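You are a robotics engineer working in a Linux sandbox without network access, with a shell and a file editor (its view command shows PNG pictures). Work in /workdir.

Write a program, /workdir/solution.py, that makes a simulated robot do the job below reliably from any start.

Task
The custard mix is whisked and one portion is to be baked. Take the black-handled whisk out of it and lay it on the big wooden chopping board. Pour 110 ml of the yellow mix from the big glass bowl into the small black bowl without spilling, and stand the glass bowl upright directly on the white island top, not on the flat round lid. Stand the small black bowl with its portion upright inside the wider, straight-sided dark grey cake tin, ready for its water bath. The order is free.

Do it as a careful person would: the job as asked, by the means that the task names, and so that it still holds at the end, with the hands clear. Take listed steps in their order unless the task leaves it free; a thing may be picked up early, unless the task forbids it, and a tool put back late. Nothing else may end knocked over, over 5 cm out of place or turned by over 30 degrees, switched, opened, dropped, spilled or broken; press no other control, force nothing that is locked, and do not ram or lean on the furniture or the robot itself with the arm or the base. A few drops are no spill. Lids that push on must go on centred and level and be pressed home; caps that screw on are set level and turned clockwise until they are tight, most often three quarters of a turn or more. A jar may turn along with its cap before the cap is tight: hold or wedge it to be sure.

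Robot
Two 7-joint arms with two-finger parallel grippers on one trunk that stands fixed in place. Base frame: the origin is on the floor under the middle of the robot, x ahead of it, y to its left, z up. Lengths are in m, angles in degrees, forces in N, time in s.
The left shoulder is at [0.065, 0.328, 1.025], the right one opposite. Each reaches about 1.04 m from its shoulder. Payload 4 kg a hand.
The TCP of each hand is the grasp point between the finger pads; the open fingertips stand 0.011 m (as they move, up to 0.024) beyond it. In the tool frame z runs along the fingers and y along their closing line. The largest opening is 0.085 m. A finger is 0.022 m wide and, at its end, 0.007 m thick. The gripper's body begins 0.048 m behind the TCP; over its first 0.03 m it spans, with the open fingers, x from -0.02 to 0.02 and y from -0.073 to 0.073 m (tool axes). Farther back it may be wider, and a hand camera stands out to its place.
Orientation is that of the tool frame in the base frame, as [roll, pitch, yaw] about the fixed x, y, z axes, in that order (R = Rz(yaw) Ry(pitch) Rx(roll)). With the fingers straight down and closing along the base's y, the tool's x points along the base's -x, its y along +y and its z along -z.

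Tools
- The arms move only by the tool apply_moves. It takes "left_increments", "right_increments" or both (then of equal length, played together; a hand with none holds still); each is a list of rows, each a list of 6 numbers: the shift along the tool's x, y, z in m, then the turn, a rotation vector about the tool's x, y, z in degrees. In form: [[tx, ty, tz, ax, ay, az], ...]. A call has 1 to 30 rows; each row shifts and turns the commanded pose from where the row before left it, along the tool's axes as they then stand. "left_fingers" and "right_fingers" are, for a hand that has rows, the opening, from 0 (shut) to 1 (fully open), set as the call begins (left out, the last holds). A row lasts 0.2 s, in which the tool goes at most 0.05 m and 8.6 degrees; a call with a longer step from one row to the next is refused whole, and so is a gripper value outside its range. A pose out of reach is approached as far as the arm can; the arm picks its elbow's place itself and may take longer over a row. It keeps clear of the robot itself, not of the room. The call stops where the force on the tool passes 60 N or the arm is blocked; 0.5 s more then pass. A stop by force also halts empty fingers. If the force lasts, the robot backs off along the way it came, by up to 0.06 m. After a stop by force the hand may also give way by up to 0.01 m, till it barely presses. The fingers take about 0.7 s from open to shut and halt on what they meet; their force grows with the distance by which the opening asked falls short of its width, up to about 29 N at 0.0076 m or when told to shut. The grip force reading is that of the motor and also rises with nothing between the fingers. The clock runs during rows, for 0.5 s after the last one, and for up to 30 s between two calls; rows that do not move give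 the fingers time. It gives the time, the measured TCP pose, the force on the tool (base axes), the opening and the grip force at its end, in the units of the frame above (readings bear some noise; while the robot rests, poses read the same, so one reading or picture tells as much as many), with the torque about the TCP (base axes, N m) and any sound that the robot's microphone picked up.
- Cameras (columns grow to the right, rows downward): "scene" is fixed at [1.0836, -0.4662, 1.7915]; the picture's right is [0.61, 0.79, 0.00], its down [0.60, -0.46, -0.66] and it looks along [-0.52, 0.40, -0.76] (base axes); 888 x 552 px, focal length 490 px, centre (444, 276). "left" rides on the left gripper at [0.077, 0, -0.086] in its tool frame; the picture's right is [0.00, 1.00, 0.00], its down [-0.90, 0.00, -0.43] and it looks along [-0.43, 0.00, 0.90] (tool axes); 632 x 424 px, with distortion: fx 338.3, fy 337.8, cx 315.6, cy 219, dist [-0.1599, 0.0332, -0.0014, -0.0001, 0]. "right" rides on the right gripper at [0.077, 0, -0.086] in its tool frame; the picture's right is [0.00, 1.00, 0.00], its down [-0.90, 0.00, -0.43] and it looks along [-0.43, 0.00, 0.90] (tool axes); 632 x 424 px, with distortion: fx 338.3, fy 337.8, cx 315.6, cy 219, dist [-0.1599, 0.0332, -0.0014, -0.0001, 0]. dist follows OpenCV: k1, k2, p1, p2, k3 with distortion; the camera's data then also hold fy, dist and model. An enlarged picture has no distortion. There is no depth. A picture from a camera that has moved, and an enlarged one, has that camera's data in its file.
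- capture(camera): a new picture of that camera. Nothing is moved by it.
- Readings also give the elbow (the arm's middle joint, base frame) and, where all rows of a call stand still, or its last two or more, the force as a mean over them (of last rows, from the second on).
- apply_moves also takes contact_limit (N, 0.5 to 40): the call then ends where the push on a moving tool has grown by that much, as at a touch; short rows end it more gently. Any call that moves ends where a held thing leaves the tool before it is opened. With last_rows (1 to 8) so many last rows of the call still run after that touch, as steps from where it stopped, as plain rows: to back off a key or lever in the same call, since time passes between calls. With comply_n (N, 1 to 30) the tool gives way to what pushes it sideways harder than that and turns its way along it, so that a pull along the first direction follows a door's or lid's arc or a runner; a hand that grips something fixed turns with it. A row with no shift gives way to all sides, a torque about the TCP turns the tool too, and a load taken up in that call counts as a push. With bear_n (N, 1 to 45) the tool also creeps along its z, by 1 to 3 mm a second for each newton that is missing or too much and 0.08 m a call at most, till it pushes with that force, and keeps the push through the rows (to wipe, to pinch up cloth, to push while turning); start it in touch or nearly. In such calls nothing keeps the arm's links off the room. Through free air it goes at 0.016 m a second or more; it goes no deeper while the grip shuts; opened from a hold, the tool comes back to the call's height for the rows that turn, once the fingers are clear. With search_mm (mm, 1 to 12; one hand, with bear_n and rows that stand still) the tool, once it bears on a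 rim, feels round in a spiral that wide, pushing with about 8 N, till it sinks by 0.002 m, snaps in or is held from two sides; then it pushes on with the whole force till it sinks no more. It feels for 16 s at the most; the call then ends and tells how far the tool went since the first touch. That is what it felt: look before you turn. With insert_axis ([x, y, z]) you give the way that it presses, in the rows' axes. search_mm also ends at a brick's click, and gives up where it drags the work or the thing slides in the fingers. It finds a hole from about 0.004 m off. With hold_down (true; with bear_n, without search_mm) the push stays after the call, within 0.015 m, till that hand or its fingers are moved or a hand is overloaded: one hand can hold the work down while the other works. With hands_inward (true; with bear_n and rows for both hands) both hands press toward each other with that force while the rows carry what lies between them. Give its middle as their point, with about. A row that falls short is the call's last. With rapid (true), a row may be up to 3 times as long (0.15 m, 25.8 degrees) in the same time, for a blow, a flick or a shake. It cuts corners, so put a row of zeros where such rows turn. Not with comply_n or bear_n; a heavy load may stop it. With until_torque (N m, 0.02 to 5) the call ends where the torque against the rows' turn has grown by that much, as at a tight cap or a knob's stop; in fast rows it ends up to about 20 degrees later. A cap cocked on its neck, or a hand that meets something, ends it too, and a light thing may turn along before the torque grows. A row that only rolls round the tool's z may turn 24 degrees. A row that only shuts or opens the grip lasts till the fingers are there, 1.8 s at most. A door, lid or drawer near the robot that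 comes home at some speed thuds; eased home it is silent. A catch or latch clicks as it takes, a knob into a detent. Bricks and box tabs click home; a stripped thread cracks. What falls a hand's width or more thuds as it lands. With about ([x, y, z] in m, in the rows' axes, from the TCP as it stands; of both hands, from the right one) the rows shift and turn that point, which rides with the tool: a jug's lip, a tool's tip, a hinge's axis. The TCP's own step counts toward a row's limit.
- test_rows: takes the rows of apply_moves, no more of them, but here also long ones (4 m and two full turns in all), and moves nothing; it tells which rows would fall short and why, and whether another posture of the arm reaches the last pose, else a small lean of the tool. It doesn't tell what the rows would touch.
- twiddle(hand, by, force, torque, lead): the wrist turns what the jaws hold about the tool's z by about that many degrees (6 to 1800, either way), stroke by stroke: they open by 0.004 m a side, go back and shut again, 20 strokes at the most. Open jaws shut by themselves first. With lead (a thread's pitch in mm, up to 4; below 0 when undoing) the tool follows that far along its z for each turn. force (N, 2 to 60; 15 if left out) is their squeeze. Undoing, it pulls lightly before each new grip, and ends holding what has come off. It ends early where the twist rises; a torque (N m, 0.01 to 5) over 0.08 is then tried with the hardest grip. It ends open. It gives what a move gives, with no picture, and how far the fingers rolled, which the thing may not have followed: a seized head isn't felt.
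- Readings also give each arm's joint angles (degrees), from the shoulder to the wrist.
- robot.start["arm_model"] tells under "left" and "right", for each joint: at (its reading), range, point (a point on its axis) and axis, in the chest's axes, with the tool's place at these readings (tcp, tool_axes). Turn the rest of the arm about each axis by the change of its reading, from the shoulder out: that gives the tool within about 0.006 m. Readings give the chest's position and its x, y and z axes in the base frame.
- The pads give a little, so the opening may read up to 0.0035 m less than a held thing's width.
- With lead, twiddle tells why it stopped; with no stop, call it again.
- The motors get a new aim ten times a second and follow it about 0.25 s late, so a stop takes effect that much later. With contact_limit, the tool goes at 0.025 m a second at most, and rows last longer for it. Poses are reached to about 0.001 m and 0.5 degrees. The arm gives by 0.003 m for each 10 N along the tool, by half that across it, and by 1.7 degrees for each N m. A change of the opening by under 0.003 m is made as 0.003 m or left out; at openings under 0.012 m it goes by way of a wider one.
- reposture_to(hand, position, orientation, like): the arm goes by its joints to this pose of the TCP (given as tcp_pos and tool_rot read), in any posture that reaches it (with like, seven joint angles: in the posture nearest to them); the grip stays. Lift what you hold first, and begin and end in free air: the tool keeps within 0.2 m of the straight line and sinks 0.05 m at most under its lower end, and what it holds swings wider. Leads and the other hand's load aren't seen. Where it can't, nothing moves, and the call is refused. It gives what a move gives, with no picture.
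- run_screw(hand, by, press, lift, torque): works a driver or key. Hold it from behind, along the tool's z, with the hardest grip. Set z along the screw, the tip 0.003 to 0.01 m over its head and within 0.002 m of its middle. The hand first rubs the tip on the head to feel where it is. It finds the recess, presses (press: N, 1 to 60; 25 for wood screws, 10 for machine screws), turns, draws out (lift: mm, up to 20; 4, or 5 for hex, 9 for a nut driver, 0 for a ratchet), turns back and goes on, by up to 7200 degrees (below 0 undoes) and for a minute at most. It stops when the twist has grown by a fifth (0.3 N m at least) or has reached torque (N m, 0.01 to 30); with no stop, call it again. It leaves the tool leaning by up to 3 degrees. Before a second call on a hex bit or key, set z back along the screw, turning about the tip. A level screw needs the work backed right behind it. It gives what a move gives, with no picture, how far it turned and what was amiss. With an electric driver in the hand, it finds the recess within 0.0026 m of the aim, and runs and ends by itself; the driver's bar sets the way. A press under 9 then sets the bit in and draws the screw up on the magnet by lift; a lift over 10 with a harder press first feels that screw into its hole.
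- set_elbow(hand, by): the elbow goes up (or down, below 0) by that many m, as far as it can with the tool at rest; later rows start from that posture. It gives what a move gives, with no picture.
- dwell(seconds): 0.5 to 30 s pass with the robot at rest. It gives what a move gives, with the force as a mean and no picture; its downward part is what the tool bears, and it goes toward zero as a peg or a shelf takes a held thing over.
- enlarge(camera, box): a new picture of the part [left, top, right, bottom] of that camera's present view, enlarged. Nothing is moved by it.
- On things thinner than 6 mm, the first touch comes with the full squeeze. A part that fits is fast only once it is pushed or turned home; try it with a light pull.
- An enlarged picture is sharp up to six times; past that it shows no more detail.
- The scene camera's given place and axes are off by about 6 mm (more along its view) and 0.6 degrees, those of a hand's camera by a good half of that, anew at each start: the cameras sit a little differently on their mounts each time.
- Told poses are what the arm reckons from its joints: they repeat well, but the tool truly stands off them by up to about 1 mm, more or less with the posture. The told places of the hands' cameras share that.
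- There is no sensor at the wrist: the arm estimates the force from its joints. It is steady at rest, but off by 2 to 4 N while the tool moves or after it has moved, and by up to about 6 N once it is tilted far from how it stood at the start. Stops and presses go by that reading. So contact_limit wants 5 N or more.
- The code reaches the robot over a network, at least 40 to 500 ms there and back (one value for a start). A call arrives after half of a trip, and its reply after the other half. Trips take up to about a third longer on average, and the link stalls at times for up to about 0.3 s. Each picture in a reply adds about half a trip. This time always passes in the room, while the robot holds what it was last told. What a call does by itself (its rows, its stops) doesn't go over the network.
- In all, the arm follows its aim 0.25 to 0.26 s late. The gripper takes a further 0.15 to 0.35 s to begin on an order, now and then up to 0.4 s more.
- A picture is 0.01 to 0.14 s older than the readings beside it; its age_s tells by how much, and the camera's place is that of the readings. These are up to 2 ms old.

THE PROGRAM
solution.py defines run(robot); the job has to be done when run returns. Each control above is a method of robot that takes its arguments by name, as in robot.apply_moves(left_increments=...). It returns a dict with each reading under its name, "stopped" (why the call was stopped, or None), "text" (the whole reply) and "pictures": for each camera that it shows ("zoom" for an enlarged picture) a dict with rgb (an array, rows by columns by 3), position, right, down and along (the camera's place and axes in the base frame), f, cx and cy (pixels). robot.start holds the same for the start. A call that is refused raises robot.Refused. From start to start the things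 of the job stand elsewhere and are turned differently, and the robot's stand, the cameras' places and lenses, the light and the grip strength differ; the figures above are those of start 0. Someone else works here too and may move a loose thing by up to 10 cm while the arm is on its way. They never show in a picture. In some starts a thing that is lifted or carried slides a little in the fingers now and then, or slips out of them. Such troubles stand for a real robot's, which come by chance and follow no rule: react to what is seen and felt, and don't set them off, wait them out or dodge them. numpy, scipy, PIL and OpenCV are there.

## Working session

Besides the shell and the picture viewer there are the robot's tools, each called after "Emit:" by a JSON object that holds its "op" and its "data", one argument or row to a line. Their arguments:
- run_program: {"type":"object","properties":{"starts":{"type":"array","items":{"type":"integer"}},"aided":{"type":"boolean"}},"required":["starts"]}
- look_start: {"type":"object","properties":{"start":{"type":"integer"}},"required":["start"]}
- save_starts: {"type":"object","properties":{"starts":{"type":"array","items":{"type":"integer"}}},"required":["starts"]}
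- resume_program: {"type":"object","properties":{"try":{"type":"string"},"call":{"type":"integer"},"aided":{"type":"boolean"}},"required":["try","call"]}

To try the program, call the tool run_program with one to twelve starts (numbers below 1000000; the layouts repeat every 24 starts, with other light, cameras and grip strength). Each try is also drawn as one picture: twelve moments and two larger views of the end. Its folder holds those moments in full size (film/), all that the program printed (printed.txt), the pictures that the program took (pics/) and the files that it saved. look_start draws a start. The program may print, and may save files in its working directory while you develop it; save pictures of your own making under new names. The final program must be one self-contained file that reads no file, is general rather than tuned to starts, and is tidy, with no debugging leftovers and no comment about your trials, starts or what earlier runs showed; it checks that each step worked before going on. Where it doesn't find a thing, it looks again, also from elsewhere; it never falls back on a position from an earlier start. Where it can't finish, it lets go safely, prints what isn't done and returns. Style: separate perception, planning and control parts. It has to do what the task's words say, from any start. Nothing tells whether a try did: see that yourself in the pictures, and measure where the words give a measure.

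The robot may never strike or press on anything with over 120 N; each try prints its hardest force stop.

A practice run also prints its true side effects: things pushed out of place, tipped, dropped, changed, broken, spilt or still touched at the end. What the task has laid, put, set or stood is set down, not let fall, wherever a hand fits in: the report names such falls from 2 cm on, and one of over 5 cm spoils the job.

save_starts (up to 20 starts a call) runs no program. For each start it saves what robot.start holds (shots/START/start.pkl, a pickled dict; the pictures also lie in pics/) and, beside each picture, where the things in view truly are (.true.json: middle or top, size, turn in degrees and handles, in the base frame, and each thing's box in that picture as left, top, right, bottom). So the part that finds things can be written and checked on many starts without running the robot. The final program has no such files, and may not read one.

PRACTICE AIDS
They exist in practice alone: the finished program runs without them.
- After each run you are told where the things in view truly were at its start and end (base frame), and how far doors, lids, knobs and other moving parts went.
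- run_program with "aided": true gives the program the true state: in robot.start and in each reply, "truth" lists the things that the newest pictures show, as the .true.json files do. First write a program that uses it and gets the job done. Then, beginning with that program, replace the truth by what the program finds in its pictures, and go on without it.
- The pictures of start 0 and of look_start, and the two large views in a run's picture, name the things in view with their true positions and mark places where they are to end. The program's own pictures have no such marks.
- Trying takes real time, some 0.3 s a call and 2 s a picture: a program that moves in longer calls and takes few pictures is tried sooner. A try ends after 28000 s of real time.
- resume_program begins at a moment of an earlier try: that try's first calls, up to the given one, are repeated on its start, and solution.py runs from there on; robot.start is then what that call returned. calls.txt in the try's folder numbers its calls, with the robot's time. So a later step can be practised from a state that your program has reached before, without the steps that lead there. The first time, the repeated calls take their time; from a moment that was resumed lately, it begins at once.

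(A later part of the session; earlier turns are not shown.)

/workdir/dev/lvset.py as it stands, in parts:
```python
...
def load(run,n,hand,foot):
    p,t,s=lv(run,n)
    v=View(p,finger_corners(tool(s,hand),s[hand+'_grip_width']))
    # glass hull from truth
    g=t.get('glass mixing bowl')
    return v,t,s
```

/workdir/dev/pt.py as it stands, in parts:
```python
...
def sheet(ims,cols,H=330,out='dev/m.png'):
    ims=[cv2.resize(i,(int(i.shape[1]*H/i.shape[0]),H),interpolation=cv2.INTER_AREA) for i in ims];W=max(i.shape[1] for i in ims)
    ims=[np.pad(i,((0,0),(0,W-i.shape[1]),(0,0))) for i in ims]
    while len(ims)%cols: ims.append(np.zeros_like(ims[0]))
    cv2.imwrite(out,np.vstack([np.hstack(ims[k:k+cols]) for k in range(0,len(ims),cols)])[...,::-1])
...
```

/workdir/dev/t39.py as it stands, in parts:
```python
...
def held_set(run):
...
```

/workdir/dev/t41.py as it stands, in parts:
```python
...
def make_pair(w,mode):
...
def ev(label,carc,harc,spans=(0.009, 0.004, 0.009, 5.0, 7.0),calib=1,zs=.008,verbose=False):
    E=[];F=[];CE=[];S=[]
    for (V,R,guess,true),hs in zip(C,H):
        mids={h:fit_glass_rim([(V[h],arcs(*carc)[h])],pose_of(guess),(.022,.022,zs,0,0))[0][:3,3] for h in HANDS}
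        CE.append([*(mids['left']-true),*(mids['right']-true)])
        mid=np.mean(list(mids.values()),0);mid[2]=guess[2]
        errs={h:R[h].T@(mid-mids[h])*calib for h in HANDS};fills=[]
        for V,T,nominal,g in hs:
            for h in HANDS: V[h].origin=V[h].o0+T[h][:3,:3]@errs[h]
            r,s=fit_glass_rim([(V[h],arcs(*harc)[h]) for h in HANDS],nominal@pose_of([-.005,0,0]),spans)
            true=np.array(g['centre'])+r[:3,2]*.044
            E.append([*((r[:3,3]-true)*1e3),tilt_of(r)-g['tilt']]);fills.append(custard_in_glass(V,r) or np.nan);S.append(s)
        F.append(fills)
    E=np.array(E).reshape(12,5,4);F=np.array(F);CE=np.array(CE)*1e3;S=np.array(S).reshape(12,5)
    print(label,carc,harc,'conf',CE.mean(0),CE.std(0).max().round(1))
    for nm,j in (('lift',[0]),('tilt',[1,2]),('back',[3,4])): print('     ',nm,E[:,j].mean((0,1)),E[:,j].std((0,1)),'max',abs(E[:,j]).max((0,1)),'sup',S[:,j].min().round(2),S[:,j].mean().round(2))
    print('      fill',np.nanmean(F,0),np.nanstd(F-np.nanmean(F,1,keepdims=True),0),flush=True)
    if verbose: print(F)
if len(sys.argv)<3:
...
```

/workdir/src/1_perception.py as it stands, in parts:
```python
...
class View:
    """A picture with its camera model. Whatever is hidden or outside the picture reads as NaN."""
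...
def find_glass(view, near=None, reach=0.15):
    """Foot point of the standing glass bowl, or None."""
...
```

```bash
cd /workdir; sed -i 's/    if verbose: print(F)/    if verbose:\n        for k in range(12): print(k,*E[k],F[k].round(),S[k])/' dev/t41.py; cat > dev/t42.py <<'EOF'
import sys;sys.argv+=['x','y'];exec(open('dev/t41.py').read())
np.set_printoptions(precision=0,linewidth=250)
BEAD=.1145
bead_strengths=make_pair(.002,'geo');ev('p',(-90,72),(-54,72),verbose=True)
EOF
python3 dev/t42.py
```

```text
p (-90, 72) (-54, 72) conf [ 0.  1.  1.  0. -0.  3.] 3.4
      lift [-1. -1.  1. -0.] [3. 2. 5. 1.] max [ 6.  3. 16.  2.] sup 0.88 1.26
      tilt [-0. -0.  1.  0.] [2. 2. 5. 2.] max [ 4.  3. 17.  6.] sup 0.93 1.4
      back [-1. -1.  1.  0.] [3. 2. 5. 1.] max [ 9.  4. 18.  4.] sup 0.83 1.32
      fill [ 593.  558.  560. 1137.  468.] [ 70.  71.  70. 298.  91.]
0 [-1.  1. -2.  0.] [-2.  1.  0. -1.] [-1.  2. -0. -1.] [-1.  1. -0. -0.] [-2.  1. -0. -0.] [541. 500. 525. 468. 454.] [1. 1. 2. 1. 2.]
1 [-5.  0. -0.  1.] [-4. -1.  2.  0.] [-4. -1.  3.  1.] [-4. -0.  0. -0.] [-4. -0. -0. -1.] [ 504.  491.  471. 1100.  392.] [1. 1. 1. 1. 1.]
2 [ 4. -3. -1. -0.] [ 4. -1. -2.  1.] [ 4. -1. -3. -0.] [ 4. -2. -1.  0.] [ 4. -3. -1. -0.] [494. 460. 481. 392. 395.] [1. 1. 1. 1. 1.]
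3 [ 2.  0. -1. -1.] [ 3.  0. -0. -0.] [ 2.  0. -2. -1.] [ 3. -0. -1.  0.] [ 3. -0. -1.  1.] [ 630.  584.  593. 1354.  472.] [1. 1. 1. 1. 2.]
4 [-1.  3. -1. -1.] [-1.  3. -1. -0.] [-1.  3.  0. -1.] [-2.  3.  0. -0.] [-1.  3. -0.  0.] [ 663.  635.  618. 1418.  528.] [1. 1. 1. 1. 1.]
5 [-1. -3.  0.  0.] [-1. -2.  0.  0.] [-1. -2.  0.  1.] [-2. -3.  2.  1.] [-2. -3.  1.  0.] [ 643.  618.  603. 1237.  496.] [1. 1. 1. 1. 1.]
6 [-6. -2. 16. -2.] [-0.  2. 14.  6.] [ 1. -2. 17.  6.] [-8. -1. 18. -2.] [-9. -4. 17.  4.] [488. 445. 413. 443. 406.] [1. 1. 1. 1. 1.]
7 [-1. -3. -0. -1.] [-1. -3. -0.  0.] [-1. -3. -1. -1.] [-2. -4. -1.  0.] [-1. -3. -0.  0.] [ 657.  614.  656. 1507.  518.] [1. 2. 1. 1. 1.]
8 [-1.  0. -0.  0.] [-1. -0.  2.  0.] [-1. -0.  1.  1.] [-0.  0. -1.  0.] [ 0. -1. -1. -1.] [ 720.  662.  678. 1568.  561.] [1. 1. 1. 1. 2.]
9 [ 1.  1. -2. -1.] [ 1.  2. -0. -0.] [ 1.  1. -1. -1.] [ 1.  1. -0.  0.] [ 1.  1. -0.  0.] [ 537.  498.  521. 1447.  412.] [1. 1. 1. 1. 2.]
10 [-1. -1.  1.  0.] [-1. -0. -0. -1.] [-1. -1.  0. -0.] [-1. -1.  1. -1.] [-1. -1. -0. -1.] [ 644.  630.  629. 1369.  513.] [1. 1. 1. 1. 1.]
11 [ 1. -0. -0. -0.] [ 1.  0. -0.  0.] [ 1. -1.  1.  0.] [ 2. -0. -0.  0.] [ 1.  0. -0.  0.] [ 600.  552.  535. 1340.  472.] [1. 1. 1. 1. 1.]
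```

```bash
cd /workdir; sed -n '/glass_heading/,$p' runs/015_start6/log.txt | grep -v "fit_dark\|enlarge\|capture\|poured ->\|wanted" | sed 's/J\[[^]]*\]//g' | cut -c1-170 | awk 'NR<32 || /fit_glass|sink/' ; python3 - <<'EOF'
import sys;sys.argv=['a','x']
exec(open('dev/t39.py').read())
ims=[]
for a,b,P in held_set('015_start6')[:3:2]:
    for n in (a,b): ims.append(lv('015_start6',n)[0]['rgb'])
sheet(ims,2,480)
EOF
```

```text
      glass_heading -> 0.000 [0.01s]
 34   87.0 apply_ l n10 [0.5587, 0.1747, 1.0372] F[1, -2, -4] w0.0380  r n10 [0.5575, -0.0722, 1.0374] F[2, -2, 0] w0.0380   
      fit_glass_rim -> (P[0.553 0.036 1.002] r[0. 0. 0.], 1.039) [0.04s]
      fit_glass_rim -> (P[0.552 0.043 1.011] r[0. 0. 0.], 1.234) [0.03s]
 37   89.0 apply_ l n1 [0.5608, 0.1622, 1.0372] F[0, -2, -4] w0.0380  r n1 [0.5589, -0.0842, 1.0377] F[2, -2, -2] w0.0380   
 38   91.8 apply_ l n5 [0.56, 0.1458, 0.989] F[0, -1, -4] w0.0380  r n5 [0.5591, -0.0678, 0.9897] F[3, -1, -1] w0.0380   
 39   94.2 apply_ l n5 [0.5596, 0.1422, 0.9914] F[-1, 0, -6] w0.0080  r n5 [0.5591, -0.0673, 0.9898] F[5, -2, -2] w0.0076   
      TRUTH glass mixing bowl [0.547, 0.038, 0.96] 1
 40   97.1 apply_ l n10 [0.5613, 0.1517, 1.0837] F[-1, 2, -14] w0.0071  r n10 [0.5598, -0.0723, 1.0853] F[2, -6, -7] w0.0048   
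      TRUTH glass mixing bowl [0.553, 0.052, 1.037] 9
      fit_glass_rim -> (P[0.551 0.04  1.097] r[ 3.4  4.1 -0. ], 0.526) [0.41s]
      fit_glass_rim -> (P[0.559 0.044 1.099] r[ 7.   9.5 -0.6], 0.824) [0.31s]
      custard_in_glass -> 342.863 [0.02s]
      pouring_heading -> 30.000 [0.02s]
 43  105.6 apply_ l n30 [0.1812, 0.274, 1.0723] F[-7, 10, -12] w0.0060  r n30 [0.305, 0.0854, 1.0965] F[8, -13, -5] w0.0048   
      TRUTH glass mixing bowl [0.225, 0.174, 1.036] 13
      fit_glass_rim -> (P[0.243 0.188 1.087] r[-5.9 19.9 29.8], 0.977) [0.33s]
      custard_in_glass -> 382.188 [0.02s]
      black_bowl_under_lip -> [0.348 0.255 0.91 ] [0.06s]
 46  108.9 apply_ l n6 [0.1792, 0.2792, 1.0746] F[-8, 9, -11] w0.0060  r n6 [0.3051, 0.0919, 1.096] F[9, -12, -6] w0.0048   
      TRUTH glass mixing bowl [0.219, 0.178, 1.039] 20
      TRUTH glass mixing bowl [0.218, 0.178, 1.039] 20
      TRUTH glass mixing bowl [0.218, 0.178, 1.04] 20
      fit_glass_rim -> (P[0.239 0.193 1.082] r[-5.7 23.9 29.4], 1.041) [0.32s]
      custard_in_glass -> 448.501 [0.02s]
      black_bowl_under_lip -> [0.348 0.255 0.91 ] [0.06s]
 49  111.9 apply_ l n4 [0.1806, 0.2794, 1.0793] F[-6, 9, -13] w0.0060  r n4 [0.309, 0.094, 1.102] F[8, -12, -7] w0.0048   
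      TRUTH glass mixing bowl [0.219, 0.176, 1.047] 24
      custard_in_black_bowl -> ([0.35  0.255 0.91 ], None) [0.07s]
 51  114.1 apply_ l n4 [0.1822, 0.2802, 1.0799] F[-8, 8, -13] w0.0060  r n4 [0.3109, 0.0948, 1.102] F[10, -9, -7] w0.0048   
      TRUTH glass mixing bowl [0.219, 0.176, 1.048] 26
      fit_glass_rim -> (P[0.548 0.039 1.105] r[-1.7  0.6  0.1], 0.815) [0.38s]
      fit_glass_rim -> (P[ 0.776 -0.013  1.089] r[-0.3  3.3  0. ], 1.081) [0.42s]
      sink -> -0.001 [0.01s]
      fit_glass_rim -> (P[ 0.774 -0.012  1.004] r[0. 0. 0.], 1.032) [0.03s]
      sink -> 0.003 [0.03s]
```

View /workdir/dev/m.png

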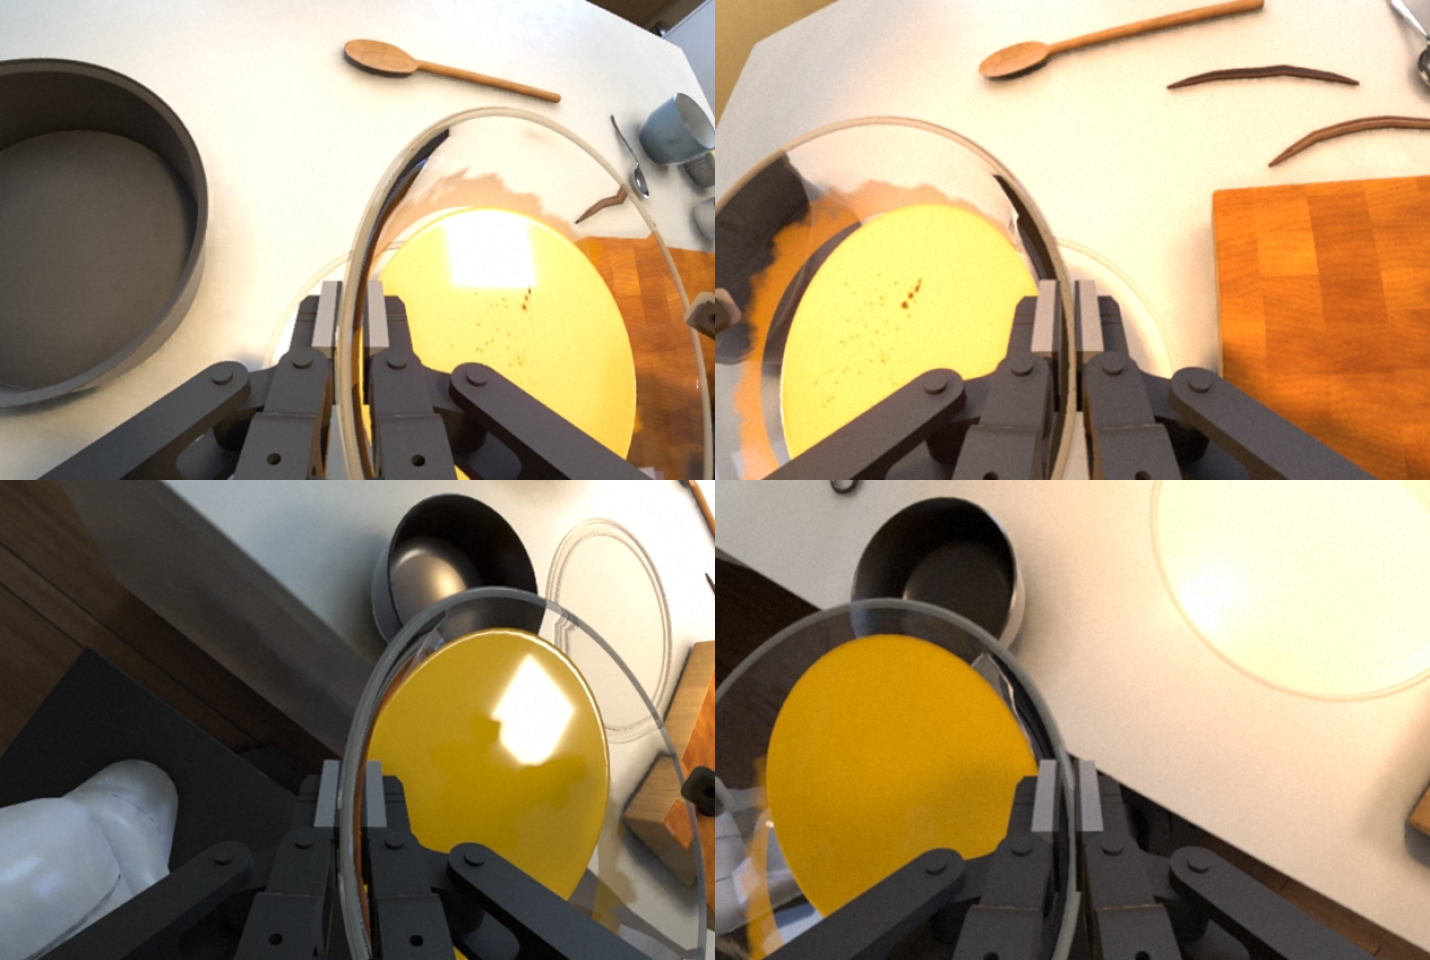

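```bash
cd /workdir; cat dev/slides.py; for r in runs/0{09,10,11,12,13,15}_start*; do echo -n "$r: "; sed -n '/glass_heading/,/sink/p' $r/log.txt 2>/dev/null | grep "apply_ l.* r n" | sed -E 's/.* w(0\.[0-9]+) .* w(0\.[0-9]+) .*/\1 \2/' | awk '$1<0.015{a=sprintf("%.0f/%.0f",$1*1e4,$2*1e4); if(a!=p) printf "%s ",a; p=a}'; echo; done
```

```text
exec(open('dev/pt.py').read());exec(open('src/2_planning.py').read())
import re,os
for run in sys.argv[1:]:
    print(run);last=None
    for f in sorted(glob.glob(f'runs/{run}/v*.pkl')):
        p,t,s=pickle.load(open(f,'rb'));T={x['name']:x for x in t or [] if 'centre' in x}
        if 'glass mixing bowl' not in T or not all(.001<s[h+'_grip_width']<.012 for h in HANDS): continue
        c=np.array(T['glass mixing bowl']['centre']);tilt=T['glass mixing bowl']['tilt']
        nom=blend(*[tool(s,h)@np.linalg.inv(GLASS_GRIPS[h]) for h in HANDS],.5)
        rel=carried(np.linalg.inv(nom),c)+[0,0,.0445]
        o=(tuple((rel*1e3).round().astype(int).tolist()),s['left_grip_width'],s['right_grip_width'])
        if last is None or np.abs(np.array(o[0])-last[0]).max()>1.5 or abs(o[1]-last[1])+abs(o[2]-last[2])>.0003: print('  ',f[-7:-4],'%.0f'%s['time_s'],*o,'pitch',round(tilt-tilt_of(nom)),s['left_grip_force'],s['right_grip_force']);last=o
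runs/009_start0: 67/72 72/67 65/67 48/65 43/72 
runs/009_start6: 76/71 71/71 53/71 53/69 76/71 60/69 55/69 
runs/010_start0: 72/72 77/72 65/60 67/53 72/53 67/53 72/53 77/53 72/53 
runs/010_start1: 76/76 73/73 
runs/010_start2: 76/72 65/61 68/61 65/58 65/50 
runs/010_start3: 73/73 76/73 
runs/010_start4: 71/71 77/71 71/68 71/65 
runs/010_start5: 77/65 71/65 59/59 53/59 53/65 53/59 
runs/010_start6: 80/76 71/76 64/69 64/71 55/71 60/80 55/80 48/76 
runs/010_start7: 67/72 72/72 72/77 67/72 64/67 64/64 
runs/011_start6: 
runs/012_start2: 
runs/013_start0: 77/77 77/72 67/67 67/65 67/55 67/53 
runs/013_start1: 73/81 76/81 73/73 67/67 67/73 64/73 
runs/013_start10: 77/77 80/77 80/80 77/80 80/80 
runs/013_start11: 76/72 72/65 65/56 60/56 56/56 60/56 
runs/013_start2: 76/72 68/68 79/58 72/50 68/47 
runs/013_start3: 76/73 76/76 
runs/013_start4: 
runs/013_start5: 81/77 56/68 56/59 47/53 53/53 53/56 56/56 53/56 47/53 53/53 47/53 47/47 77/77 53/68 53/71 47/68 53/84 53/93 47/71 
runs/013_start6: 69/76 64/71 
runs/013_start7: 72/72 72/77 67/61 67/56 67/51 
runs/013_start8: 
runs/013_start9: 67/85 73/80 73/85 73/80 73/85 
runs/015_start0: 79/84 77/84 77/91 77/89 77/91 72/77 67/77 65/77 77/79 84/84 77/89 72/89 72/72 72/77 72/72 
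runs/015_start1: 76/76 76/67 76/73 76/67 76/73 76/67 64/67 
runs/015_start10: 80/77 80/80 73/84 73/80 73/84 73/80 73/84 77/80 73/80 73/77 
runs/015_start11: 76/72 76/76 65/72 67/67 65/67 67/67 65/67 60/56 
runs/015_start2: 83/76 94/97 79/94 76/94 76/86 76/94 76/86 83/86 83/83 86/83 
runs/015_start3: 76/73 76/79 76/76 76/79 79/79 83/79 79/79 79/83 
runs/015_start4: 71/71 
runs/015_start5: 77/77 71/81 68/81 68/77 68/81 56/65 53/53 
runs/015_start6: 80/76 71/48 60/48 60/44 60/48 60/44 48/44 
runs/015_start7: 80/77 77/83 77/88 77/91 77/88 77/91 77/88 77/91 77/88 77/91 77/88 77/91 77/88 77/91 
runs/015_start8: 81/81 76/84 76/89 76/84 76/89 76/84 76/89 76/84 76/89 76/84 76/89 84/92 84/89 81/81 81/76 
runs/015_start9: 75/75 85/92 80/88 85/88 85/85 80/85 85/85 80/85 88/88 85/88 80/88 
```

```bash
cd /workdir; python3 dev/slides.py 015_start{0,2,5,6,8,11} 2>&1 | head -120; sed -n '/capture right/,$p' runs/015_start6/log.txt | sed -n '/glass_heading/,$p' | grep -A2 "^ 3[789] " | cut -c1-220
```

```text
015_start0
   041 91 (-4, 0, 1) 0.0077 0.0084 pitch 1 27.8 28.5
   044 99 (-5, 0, 1) 0.0077 0.0091 pitch 1 28.1 27.2
   073 132 (-4, 0, -2) 0.0072 0.0077 pitch 1 27.3 27.0
   080 142 (-4, -1, -4) 0.0067 0.0077 pitch -2 27.8 27.0
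   101 186 (-5, 0, -3) 0.0084 0.0084 pitch 1 28.5 28.5
   104 194 (-5, 2, -6) 0.0077 0.0089 pitch 1 27.9 29.0
   110 199 (-5, 2, -6) 0.0072 0.0089 pitch 1 28.2 29.1
   140 229 (-3, 1, -6) 0.0072 0.0072 pitch 2 27.6 28.7
   147 235 (-3, 1, -6) 0.0072 0.0077 pitch -4 27.4 28.4
015_start2
   041 94 (-8, 2, 0) 0.0094 0.0097 pitch 1 31.0 31.7
   044 101 (-7, 0, -2) 0.0079 0.0094 pitch 2 30.5 30.0
   050 106 (-7, 0, -3) 0.0076 0.0094 pitch 2 30.8 30.5
   058 113 (-8, -1, -3) 0.0076 0.0086 pitch 3 30.6 29.9
   060 115 (-8, -1, -3) 0.0076 0.0094 pitch 2 31.1 30.4
   064 118 (-7, -1, -3) 0.0076 0.0086 pitch 2 30.6 30.7
   082 139 (-8, 0, -1) 0.0083 0.0086 pitch -2 30.5 30.3
   112 198 (169, -333, -42) 0.0029 0.0029 pitch -9 27.5 27.5
015_start5
   041 97 (-4, 3, -4) 0.0071 0.0081 pitch 1 35.4 34.2
   044 106 (-5, 7, -9) 0.0068 0.0081 pitch 2 35.7 35.6
   085 147 (-5, 7, -10) 0.0068 0.0077 pitch -3 35.8 35.9
   092 156 (-4, 5, -14) 0.0056 0.0065 pitch -3 35.0 36.4
   134 235 (194, -314, -28) 0.0031 0.0031 pitch -16 32.6 31.9
015_start6
   041 97 (-3, 12, -16) 0.0071 0.0048 pitch 9 27.3 26.2
   044 106 (-2, 10, -19) 0.006 0.0048 pitch -2 27.0 25.7
   056 118 (-1, 10, -19) 0.006 0.0044 pitch -1 27.4 25.5
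   060 121 (-2, 10, -19) 0.006 0.0048 pitch -2 26.8 25.5
   062 123 (-2, 11, -19) 0.006 0.0044 pitch -2 27.4 25.6
   084 154 (-4, 8, -23) 0.0048 0.0044 pitch -6 26.4 25.3
   108 210 (186, -324, -29) 0.0028 0.0028 pitch -16 23.9 23.4
015_start8
   041 83 (-5, 1, 0) 0.0076 0.0084 pitch 1 25.7 26.1
   050 94 (-5, 1, 0) 0.0076 0.0089 pitch 1 25.9 25.9
   061 101 (-5, 1, 0) 0.0076 0.0084 pitch 1 25.9 25.8
   063 102 (-5, 1, -1) 0.0076 0.0089 pitch 1 26.2 26.8
   068 105 (-5, 1, 0) 0.0076 0.0084 pitch 1 25.6 25.8
   073 107 (-5, 1, 0) 0.0076 0.0089 pitch 1 26.5 25.9
   076 109 (-5, 0, 0) 0.0076 0.0084 pitch 1 25.8 25.8
   079 110 (-5, 1, 0) 0.0076 0.0089 pitch 1 25.9 26.1
   107 119 (-5, 0, 0) 0.0076 0.0084 pitch 1 26.0 25.7
   111 127 (-6, 0, 1) 0.0084 0.0092 pitch 0 25.4 25.7
   118 136 (-6, 0, -1) 0.0081 0.0081 pitch 2 25.4 25.1
   143 183 (112, -342, -51) 0.0065 0.0097 pitch -11 27.0 26.5
015_start11
   041 92 (-3, 0, -1) 0.0076 0.0076 pitch 1 33.1 32.4
   044 99 (-2, -1, -6) 0.0065 0.0072 pitch 2 32.8 32.3
   047 102 (-3, 0, -7) 0.0067 0.0067 pitch 2 33.0 32.6
   098 143 (-4, 0, -10) 0.0065 0.0067 pitch 0 32.9 33.0
   121 189 (120, -346, -46) 0.0032 0.0076 pitch -11 29.8 33.6
 37   89.0 apply_ l n1 [0.5608, 0.1622, 1.0372] F[0, -2, -4] w0.0380 J[6, 8, -12, 122, -25, 3, 3] r n1 [0.5589, -0.0842, 1.0377] F[2, -2, -2] w0.0380 J[39, 11, 11, 117, 44, 6, -77]  
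 38   91.8 apply_ l n5 [0.56, 0.1458, 0.989] F[0, -1, -4] w0.0380 J[6, 14, -17, 126, -25, -8, 2] r n5 [0.5591, -0.0678, 0.9897] F[3, -1, -1] w0.0380 J[63, 19, 39, 121, 44, -6, -82]  
 39   94.2 apply_ l n5 [0.5596, 0.1422, 0.9914] F[-1, 0, -6] w0.0080 J[-1, 15, -23, 126, -21, -9, -1] r n5 [0.5591, -0.0673, 0.9898] F[5, -2, -2] w0.0076 J[62, 19, 39, 122, 45, -9, -82]  
      TRUTH glass mixing bowl [0.547, 0.038, 0.96] 1
 40   97.1 apply_ l n10 [0.5613, 0.1517, 1.0837] F[-1, 2, -14] w0.0071 J[39, 3, 21, 116, -9, 13, -16] r n10 [0.5598, -0.0723, 1.0853] F[2, -6, -7] w0.0048 J[31, 8, -2, 110, 32, 17, -64]  
```

```bash
cd /workdir; for k in 0 1 2 3 4 5 6 7 8 9 10 11; do echo "== $k"; sed -n '/glass_heading/,/enlarge/p' runs/015_start$k/log.txt | grep "apply_ l.* r n" | sed -n '3,6p' | sed -E 's/\[(0\.[0-9]{3})[0-9]*, (-?0\.[0-9]{3})[0-9]*, ([01]\.[0-9]{3})[0-9]*\]/[\1 \2 \3]/g' | cut -c5-200; done
```

```text
== 0
  86.4 apply_ l n5 [0.659 0.139 0.989] F[-1, 1, 4] w0.0379 J[8, 24, -11, 109, -12, 0, -8] r n5 [0.660 -0.070 0.988] F[-1, 1, 1] w0.0379 J[27, 26, 4, 105, 8, 1, -37]  
  88.5 apply_ l n5 [0.659 0.138 0.988] F[0, 3, 5] w0.0079 J[3, 25, -16, 109, -11, -1, -6] r n5 [0.659 -0.070 0.989] F[0, -1, 1] w0.0084 J[23, 26, 0, 105, 9, 0, -36]  
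  91.3 apply_ l n10 [0.659 0.137 1.086] F[-2, 3, -7] w0.0077 J[9, 16, -7, 99, -14, 17, -7] r n10 [0.660 -0.070 1.084] F[1, -1, -6] w0.0084 J[20, 19, -4, 96, 5, 17, -31]  
  99.4 apply_ l n30 [0.330 0.371 1.083] F[-1, -1, -8] w0.0077 J[-20, -16, 18, 121, -28, 67, 40] r n30 [0.332 0.163 1.086] F[0, 3, -8] w0.0091 J[73, 18, 3, 85, 22, 55, -87]  
== 1
  97.4 apply_ l n5 [0.602 0.146 0.990] F[-2, -1, 0] w0.0381 J[7, 18, -12, 119, -9, -5, -13] r n5 [0.603 -0.065 0.988] F[2, -2, 0] w0.0381 J[42, 21, 17, 114, 18, -3, -52]  
 100.0 apply_ l n5 [0.6025, 0.1456, 0.99] F[-2, 1, -1] w0.0076 J[4, 19, -15, 119, -8, -5, -13] r n5 [0.603 -0.067 0.988] F[3, -4, 1] w0.0076 J[40, 21, 16, 115, 19, -4, -52]  
 102.9 apply_ l n10 [0.601 0.145 1.082] F[-2, 2, -8] w0.0076 J[8, 10, -9, 109, -11, 14, -12] r n10 [0.602 -0.067 1.081] F[3, -4, -10] w0.0076 J[31, 13, 4, 105, 14, 15, -45]  
 111.2 apply_ l n30 [0.276 0.360 1.079] F[-1, 4, -8] w0.0076 J[-6, -30, 25, 127, -16, 65, 28] r n30 [0.274 0.146 1.076] F[3, -8, -6] w0.0067 J[79, 12, -1, 96, 32, 51, -104]  
== 2
  88.1 apply_ l n5 [0.611 0.193 0.990] F[1, -1, -2] w0.0382 J[-20, 22, -37, 118, -45, -6, 32] r n5 [0.610 -0.019 0.989] F[0, 0, 1] w0.0382 J[50, 25, 22, 108, 28, 1, -66]  
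  90.5 apply_ l n5 [0.613 0.191 0.992] F[-2, -3, -4] w0.0083 J[-24, 23, -42, 118, -42, -6, 32] r n5 [0.6099, -0.017, 0.99] F[2, 2, 1] w0.0076 J[48, 25, 20, 110, 28, -2, -65]  
  93.5 apply_ l n10 [0.611 0.189 1.091] F[-1, -1, -11] w0.0094 J[8, 8, -1, 109, -32, 17, 13] r n10 [0.609 -0.018 1.086] F[2, -1, -4] w0.0097 J[42, 17, 9, 99, 23, 19, -58]  
 101.4 apply_ l n30 [0.316 0.426 1.082] F[1, 0, -9] w0.0079 J[-14, -15, 31, 118, -23, 69, 44] r n30 [0.314 0.215 1.075] F[-1, -1, -6] w0.0094 J[78, 24, 4, 78, 21, 57, -91]  
== 3
  84.6 apply_ l n5 [0.559 0.093 0.989] F[1, -2, 2] w0.0380 J[53, 17, 31, 123, 34, -7, -67] r n5 [0.558 -0.120 0.988] F[1, -1, 3] w0.0380 J[36, 14, 14, 125, 16, -6, -44]  
  87.6 apply_ l n5 [0.5584, 0.0924, 0.99] F[1, -2, 3] w0.0076 J[51, 16, 29, 124, 35, -10, -67] r n5 [0.557 -0.118 0.990] F[2, 0, 5] w0.0073 J[32, 14, 11, 125, 18, -8, -45]  
  90.4 apply_ l n10 [0.558 0.092 1.085] F[2, 1, -5] w0.0076 J[23, 6, -4, 113, 19, 13, -48] r n10 [0.557 -0.117 1.085] F[1, -3, -6] w0.0079 J[24, 5, 0, 114, 7, 13, -34]  
  98.0 apply_ l n30 [0.238 0.313 1.079] F[-1, -4, -6] w0.0076 J[23, -48, 18, 132, 1, 62, -13] r n30 [0.238 0.102 1.076] F[3, 3, -6] w0.0076 J[62, 8, -27, 104, 42, 55, -117]  
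== 4
  84.7 apply_ l n5 [0.656 0.147 0.989] F[3, -2, 1] w0.0381 J[5, 24, -12, 110, -10, -1, -9] r n5 [0.655 -0.065 0.989] F[0, 1, -1] w0.0381 J[30, 26, 7, 105, 4, 1, -35]  
  87.0 apply_ l n5 [0.655 0.145 0.990] F[2, 0, 0] w0.0071 J[0, 24, -18, 110, -9, -2, -8] r n5 [0.655 -0.064 0.988] F[1, -3, 1] w0.0071 J[28, 26, 4, 106, 5, 0, -34]  
  89.6 apply_ l n10 [0.655 0.145 1.085] F[1, 0, -6] w0.0071 J[5, 16, -11, 101, -13, 16, -8] r n10 [0.656 -0.065 1.085] F[-1, 1, -10] w0.0071 J[27, 19, 3, 96, 2, 18, -31]  
  97.5 apply_ l n30 [0.339 0.353 1.089] F[1, -4, -6] w0.0071 J[-15, -21, 14, 123, -25, 60, 34] r n30 [0.336 0.142 1.076] F[0, 4, -10] w0.0071 J[81, 13, 12, 97, 26, 43, -94]  
== 5
  92.1 apply_ l n5 [0.609 0.088 0.990] F[-1, -1, -2] w0.0381 J[33, 20, 10, 114, 16, -2, -47] r n5 [0.610 -0.125 0.990] F[-1, -1, 2] w0.0381 J[15, 19, -6, 117, -10, -4, -14]  
  94.6 apply_ l n5 [0.609 0.088 0.989] F[0, 3, -4] w0.0077 J[29, 20, 7, 115, 18, -4, -46] r n5 [0.609 -0.123 0.992] F[-2, -4, 1] w0.0077 J[9, 20, -12, 117, -8, -6, -14]  
  97.4 apply_ l n10 [0.608 0.088 1.079] F[-2, 3, -11] w0.0071 J[20, 13, -5, 104, 10, 16, -37] r n10 [0.610 -0.125 1.083] F[-1, -6, -4] w0.0081 J[18, 11, -1, 108, -12, 13, -12]  
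 105.5 apply_ l n30 [0.268 0.312 1.085] F[-1, 4, -15] w0.0068 J[9, -40, 17, 131, -9, 59, 4] r n30 [0.268 0.093 1.081] F[-1, -7, -2] w0.0081 J[83, 6, 1, 106, 39, 50, -110]  
== 6
  91.8 apply_ l n5 [0.56, 0.1458, 0.989] F[0, -1, -4] w0.0380 J[6, 14, -17, 126, -25, -8, 2] r n5 [0.559 -0.067 0.989] F[3, -1, -1] w0.0380 J[63, 19, 39, 121, 44, -6, -82]  
  94.2 apply_ l n5 [0.559 0.142 0.991] F[-1, 0, -6] w0.0080 J[-1, 15, -23, 126, -21, -9, -1] r n5 [0.559 -0.067 0.989] F[5, -2, -2] w0.0076 J[62, 19, 39, 122, 45, -9, -82]  
  97.1 apply_ l n10 [0.561 0.151 1.083] F[-1, 2, -14] w0.0071 J[39, 3, 21, 116, -9, 13, -16] r n10 [0.559 -0.072 1.085] F[2, -6, -7] w0.0048 J[31, 8, -2, 110, 32, 17, -64]  
 105.6 apply_ l n30 [0.181 0.274 1.072] F[-7, 10, -12] w0.0060 J[31, -52, -21, 133, 12, 70, -92] r n30 [0.305 0.085 1.096] F[8, -13, -5] w0.0048 J[42, 3, -23, 103, 14, 43, -46]  
== 7
  85.8 apply_ l n5 [0.610 0.187 0.990] F[-4, 2, 0] w0.0381 J[-15, 21, -32, 119, -25, -5, 12] r n5 [0.609 -0.023 0.989] F[-1, 0, 1] w0.0381 J[50, 25, 22, 109, 30, 0, -68]  
  88.1 apply_ l n5 [0.610 0.186 0.989] F[-4, 5, 0] w0.0080 J[-20, 22, -36, 119, -23, -5, 12] r n5 [0.608 -0.022 0.990] F[1, 1, 4] w0.0077 J[48, 24, 20, 110, 31, -2, -68]  
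  90.8 apply_ l n10 [0.611 0.186 1.088] F[-5, 4, -11] w0.0077 J[-8, 10, -19, 109, -26, 16, 9] r n10 [0.608 -0.023 1.086] F[-1, -2, -7] w0.0083 J[37, 16, 5, 100, 22, 17, -55]  
  98.7 apply_ l n30 [0.285 0.430 1.084] F[-2, -4, -8] w0.0077 J[-34, -15, 25, 120, -28, 76, 60] r n30 [0.284 0.220 1.086] F[0, 3, -7] w0.0088 J[81, 23, 2, 78, 28, 59, -97]  
== 8
  78.2 apply_ l n5 [0.560 0.140 0.988] F[-1, 1, 6] w0.0381 J[17, 14, -4, 125, -4, -7, -21] r n5 [0.5618, -0.0721, 0.99] F[-2, -1, 2] w0.0381 J[57, 18, 33, 121, 33, -6, -69]  
  80.4 apply_ l n5 [0.558 0.138 0.989] F[0, 5, 5] w0.0081 J[12, 14, -9, 126, -1, -8, -22] r n5 [0.561 -0.071 0.990] F[0, -1, 4] w0.0081 J[55, 18, 32, 122, 34, -9, -68]  
  82.9 apply_ l n10 [0.558 0.136 1.083] F[-2, 5, -6] w0.0076 J[21, 4, 1, 115, -9, 14, -16] r n10 [0.560 -0.072 1.082] F[-1, -6, -5] w0.0084 J[34, 8, 4, 112, 21, 13, -52]  
  90.2 apply_ l n30 [0.294 0.371 1.087] F[1, -5, -6] w0.0076 J[12, -34, 32, 126, -8, 59, 18] r n30 [0.291 0.162 1.075] F[0, 3, -5] w0.0084 J[74, 15, -7, 96, 41, 50, -111]  
== 9
  88.3 apply_ l n5 [0.661 0.140 0.988] F[2, -2, 0] w0.0380 J[7, 25, -11, 108, -16, 0, -4] r n5 [0.662 -0.070 0.988] F[0, -2, 1] w0.0380 J[27, 26, 4, 104, 2, 1, -31]  
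  91.4 apply_ l n5 [0.661 0.138 0.989] F[1, -1, -1] w0.0075 J[2, 25, -17, 108, -14, 0, -3] r n5 [0.661 -0.069 0.989] F[-1, -3, -2] w0.0075 J[22, 26, -1, 105, 3, -1, -30]  
  94.4 apply_ l n10 [0.661 0.137 1.086] F[1, -1, -7] w0.0085 J[8, 17, -10, 99, -5, 17, -17] r n10 [0.6628, -0.07, 1.0859] F[1, -1, -8] w0.0092 J[28, 19, 5, 95, 0, 17, -29]  
 102.3 apply_ l n30 [0.354 0.376 1.092] F[0, -6, -7] w0.0080 J[-27, -14, 8, 117, -27, 66, 36] r n30 [0.352 0.168 1.083] F[2, 4, -8] w0.0088 J[79, 18, 14, 87, 15, 49, -83]  
== 10
  84.7 apply_ l n5 [0.659 0.143 0.988] F[2, 0, 2] w0.0381 J[7, 24, -11, 109, -12, -1, -8] r n5 [0.658 -0.069 0.988] F[-1, 0, -1] w0.0381 J[30, 26, 7, 105, 0, 1, -30]  
  87.7 apply_ l n5 [0.658 0.141 0.989] F[3, -1, 1] w0.0080 J[1, 25, -17, 110, -10, -2, -7] r n5 [0.658 -0.067 0.989] F[0, -1, -1] w0.0077 J[24, 26, 0, 105, 2, 0, -29]  
  90.3 apply_ l n10 [0.657 0.141 1.084] F[0, -4, -9] w0.0080 J[7, 16, -9, 100, -13, 17, -7] r n10 [0.657 -0.067 1.082] F[-2, 3, -9] w0.0080 J[26, 19, 2, 96, -2, 17, -25]  
  97.8 apply_ l n30 [0.399 0.375 1.087] F[1, -8, -8] w0.0073 J[-23, -11, 9, 118, -32, 58, 42] r n30 [0.396 0.167 1.072] F[0, 5, -7] w0.0084 J[80, 19, 20, 91, 17, 38, -81]  
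== 11
  86.9 apply_ l n5 [0.608 0.145 0.990] F[0, -1, -1] w0.0379 J[7, 19, -12, 118, -13, -4, -9] r n5 [0.608 -0.067 0.989] F[-1, 0, -1] w0.0379 J[40, 22, 16, 113, 17, -2, -50]  
  89.1 apply_ l n5 [0.608 0.143 0.991] F[0, 2, 2] w0.0076 J[0, 20, -20, 118, -10, -6, -9] r n5 [0.607 -0.066 0.989] F[0, -4, 0] w0.0072 J[35, 21, 11, 114, 18, -4, -49]  
  91.7 apply_ l n10 [0.607 0.143 1.086] F[0, 4, -7] w0.0076 J[9, 10, -8, 108, -16, 14, -5] r n10 [0.606 -0.067 1.085] F[-2, -4, -7] w0.0076 J[28, 13, 1, 104, 10, 15, -38]  
  99.2 apply_ l n30 [0.279 0.361 1.080] F[0, 4, -4] w0.0065 J[-2, -32, 28, 128, -17, 63, 28] r n30 [0.278 0.145 1.074] F[0, -5, -8] w0.0072 J[84, 13, 5, 98, 33, 50, -104]  
```

```bash
cd /workdir; cat > dev/t43.py <<'EOF'
import sys;sys.argv+=['x','y'];exec(open('dev/t41.py').read())
np.set_printoptions(precision=2,linewidth=250)
F=[]
for d in sorted(glob.glob('shots/*')):
    st=pickle.load(open(d+'/start.pkl','rb'))
    tj=json.load(open(glob.glob(d+'/**/*scene.true.json',recursive=True)[0]))
    tj=tj if isinstance(tj,list) else tj.get('things',tj)
    g=[x for x in tj if x['name']=='glass mixing bowl'][0]
    F.append(('scene',View(st['pictures']['scene']),np.array(g['centre']),None))
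for run in [f'015_start{k}' for k in range(12)]:
    L=open(f'runs/{run}/log.txt').read().split('\n')
    for i,l in enumerate(L[:-2]):
        m=re.match(r'\s*(\d+)\s+capture (left|right)',l)
        if m:
            nx=[x for x in L[i+1:i+9] if 'TRUTH' not in x]
            if 'spot_custard' in nx[0] and 'fit_glass_rim' in nx[1]:
                p,t,s=lv(run,int(m[1]));c=np.array(t['glass mixing bowl']['centre']);F.append(('on' if c[2]>.9585 else 'off',hv(p,s,m[2]),c,c+[.01,.01,0]))
real=fit_glass_rim
def spy(*a):
    r=real(*a);SUP.append(r[1]);return r
fit_glass_rim=spy
for label,bead,det in (('ridge old',.1125,ridge_strengths),('ridge',.1145,ridge_strengths),('pair',.1145,make_pair(.002,'geo')),('pair25',.1145,make_pair(.0025,'geo'))):
    BEAD=bead;bead_strengths=det
    for kind in ('scene','on','off'):
        SUP=[];E=[]
        for kd,v,c,near in F:
            if kd==kind:
                f=find_glass(v,near);E.append((f-c)[:2]*1e3 if f is not None else [np.nan]*2)
        E=np.array(E);print(label,kind,len(E),np.nanmean(E,0),np.nanstd(E,0),np.nanmax(abs(E),0),'sup',np.min(SUP).round(2),np.mean(SUP).round(2))
EOF
python3 dev/t43.py
```

```text
ridge old scene 12 [-2.33 -1.71] [ 7.23 14.41] [14.2 30. ] sup 0.49 0.62
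ridge old on 12 [1.57 1.22] [2.56 5.53] [ 6.5 13.2] sup 0.43 0.58
ridge old off 13 [1.47 2.28] [4.59 4.25] [10.4 12. ] sup 0.71 0.89
ridge scene 12 [-4.   -1.72] [ 7.72 13.81] [15.  31.4] sup 0.52 0.67
ridge on 12 [0.85 0.82] [3.29 3.78] [7.2 8.3] sup 0.44 0.67
ridge off 13 [0.12 1.05] [5.57 3.2 ] [10.  8.] sup 0.65 0.85
pair scene 12 [-2.2  -2.39] [ 7.23 11.33] [13.1 24.1] sup 0.66 0.76
pair on 12 [ 1.49 -0.01] [4.54 3.03] [12.   6.3] sup 0.53 0.76
pair off 13 [-0.22  0.99] [5.48 3.47] [11.2  7.7] sup 0.66 0.89
pair25 scene 12 [-2.6  -2.39] [ 7.06 13.05] [14.6 30.4] sup 0.69 0.77
pair25 on 12 [1.5  0.09] [4.55 3.01] [12.4  6.2] sup 0.53 0.75
pair25 off 13 [-0.16  0.98] [5.48 3.53] [11.5  7.8] sup 0.65 0.89
```

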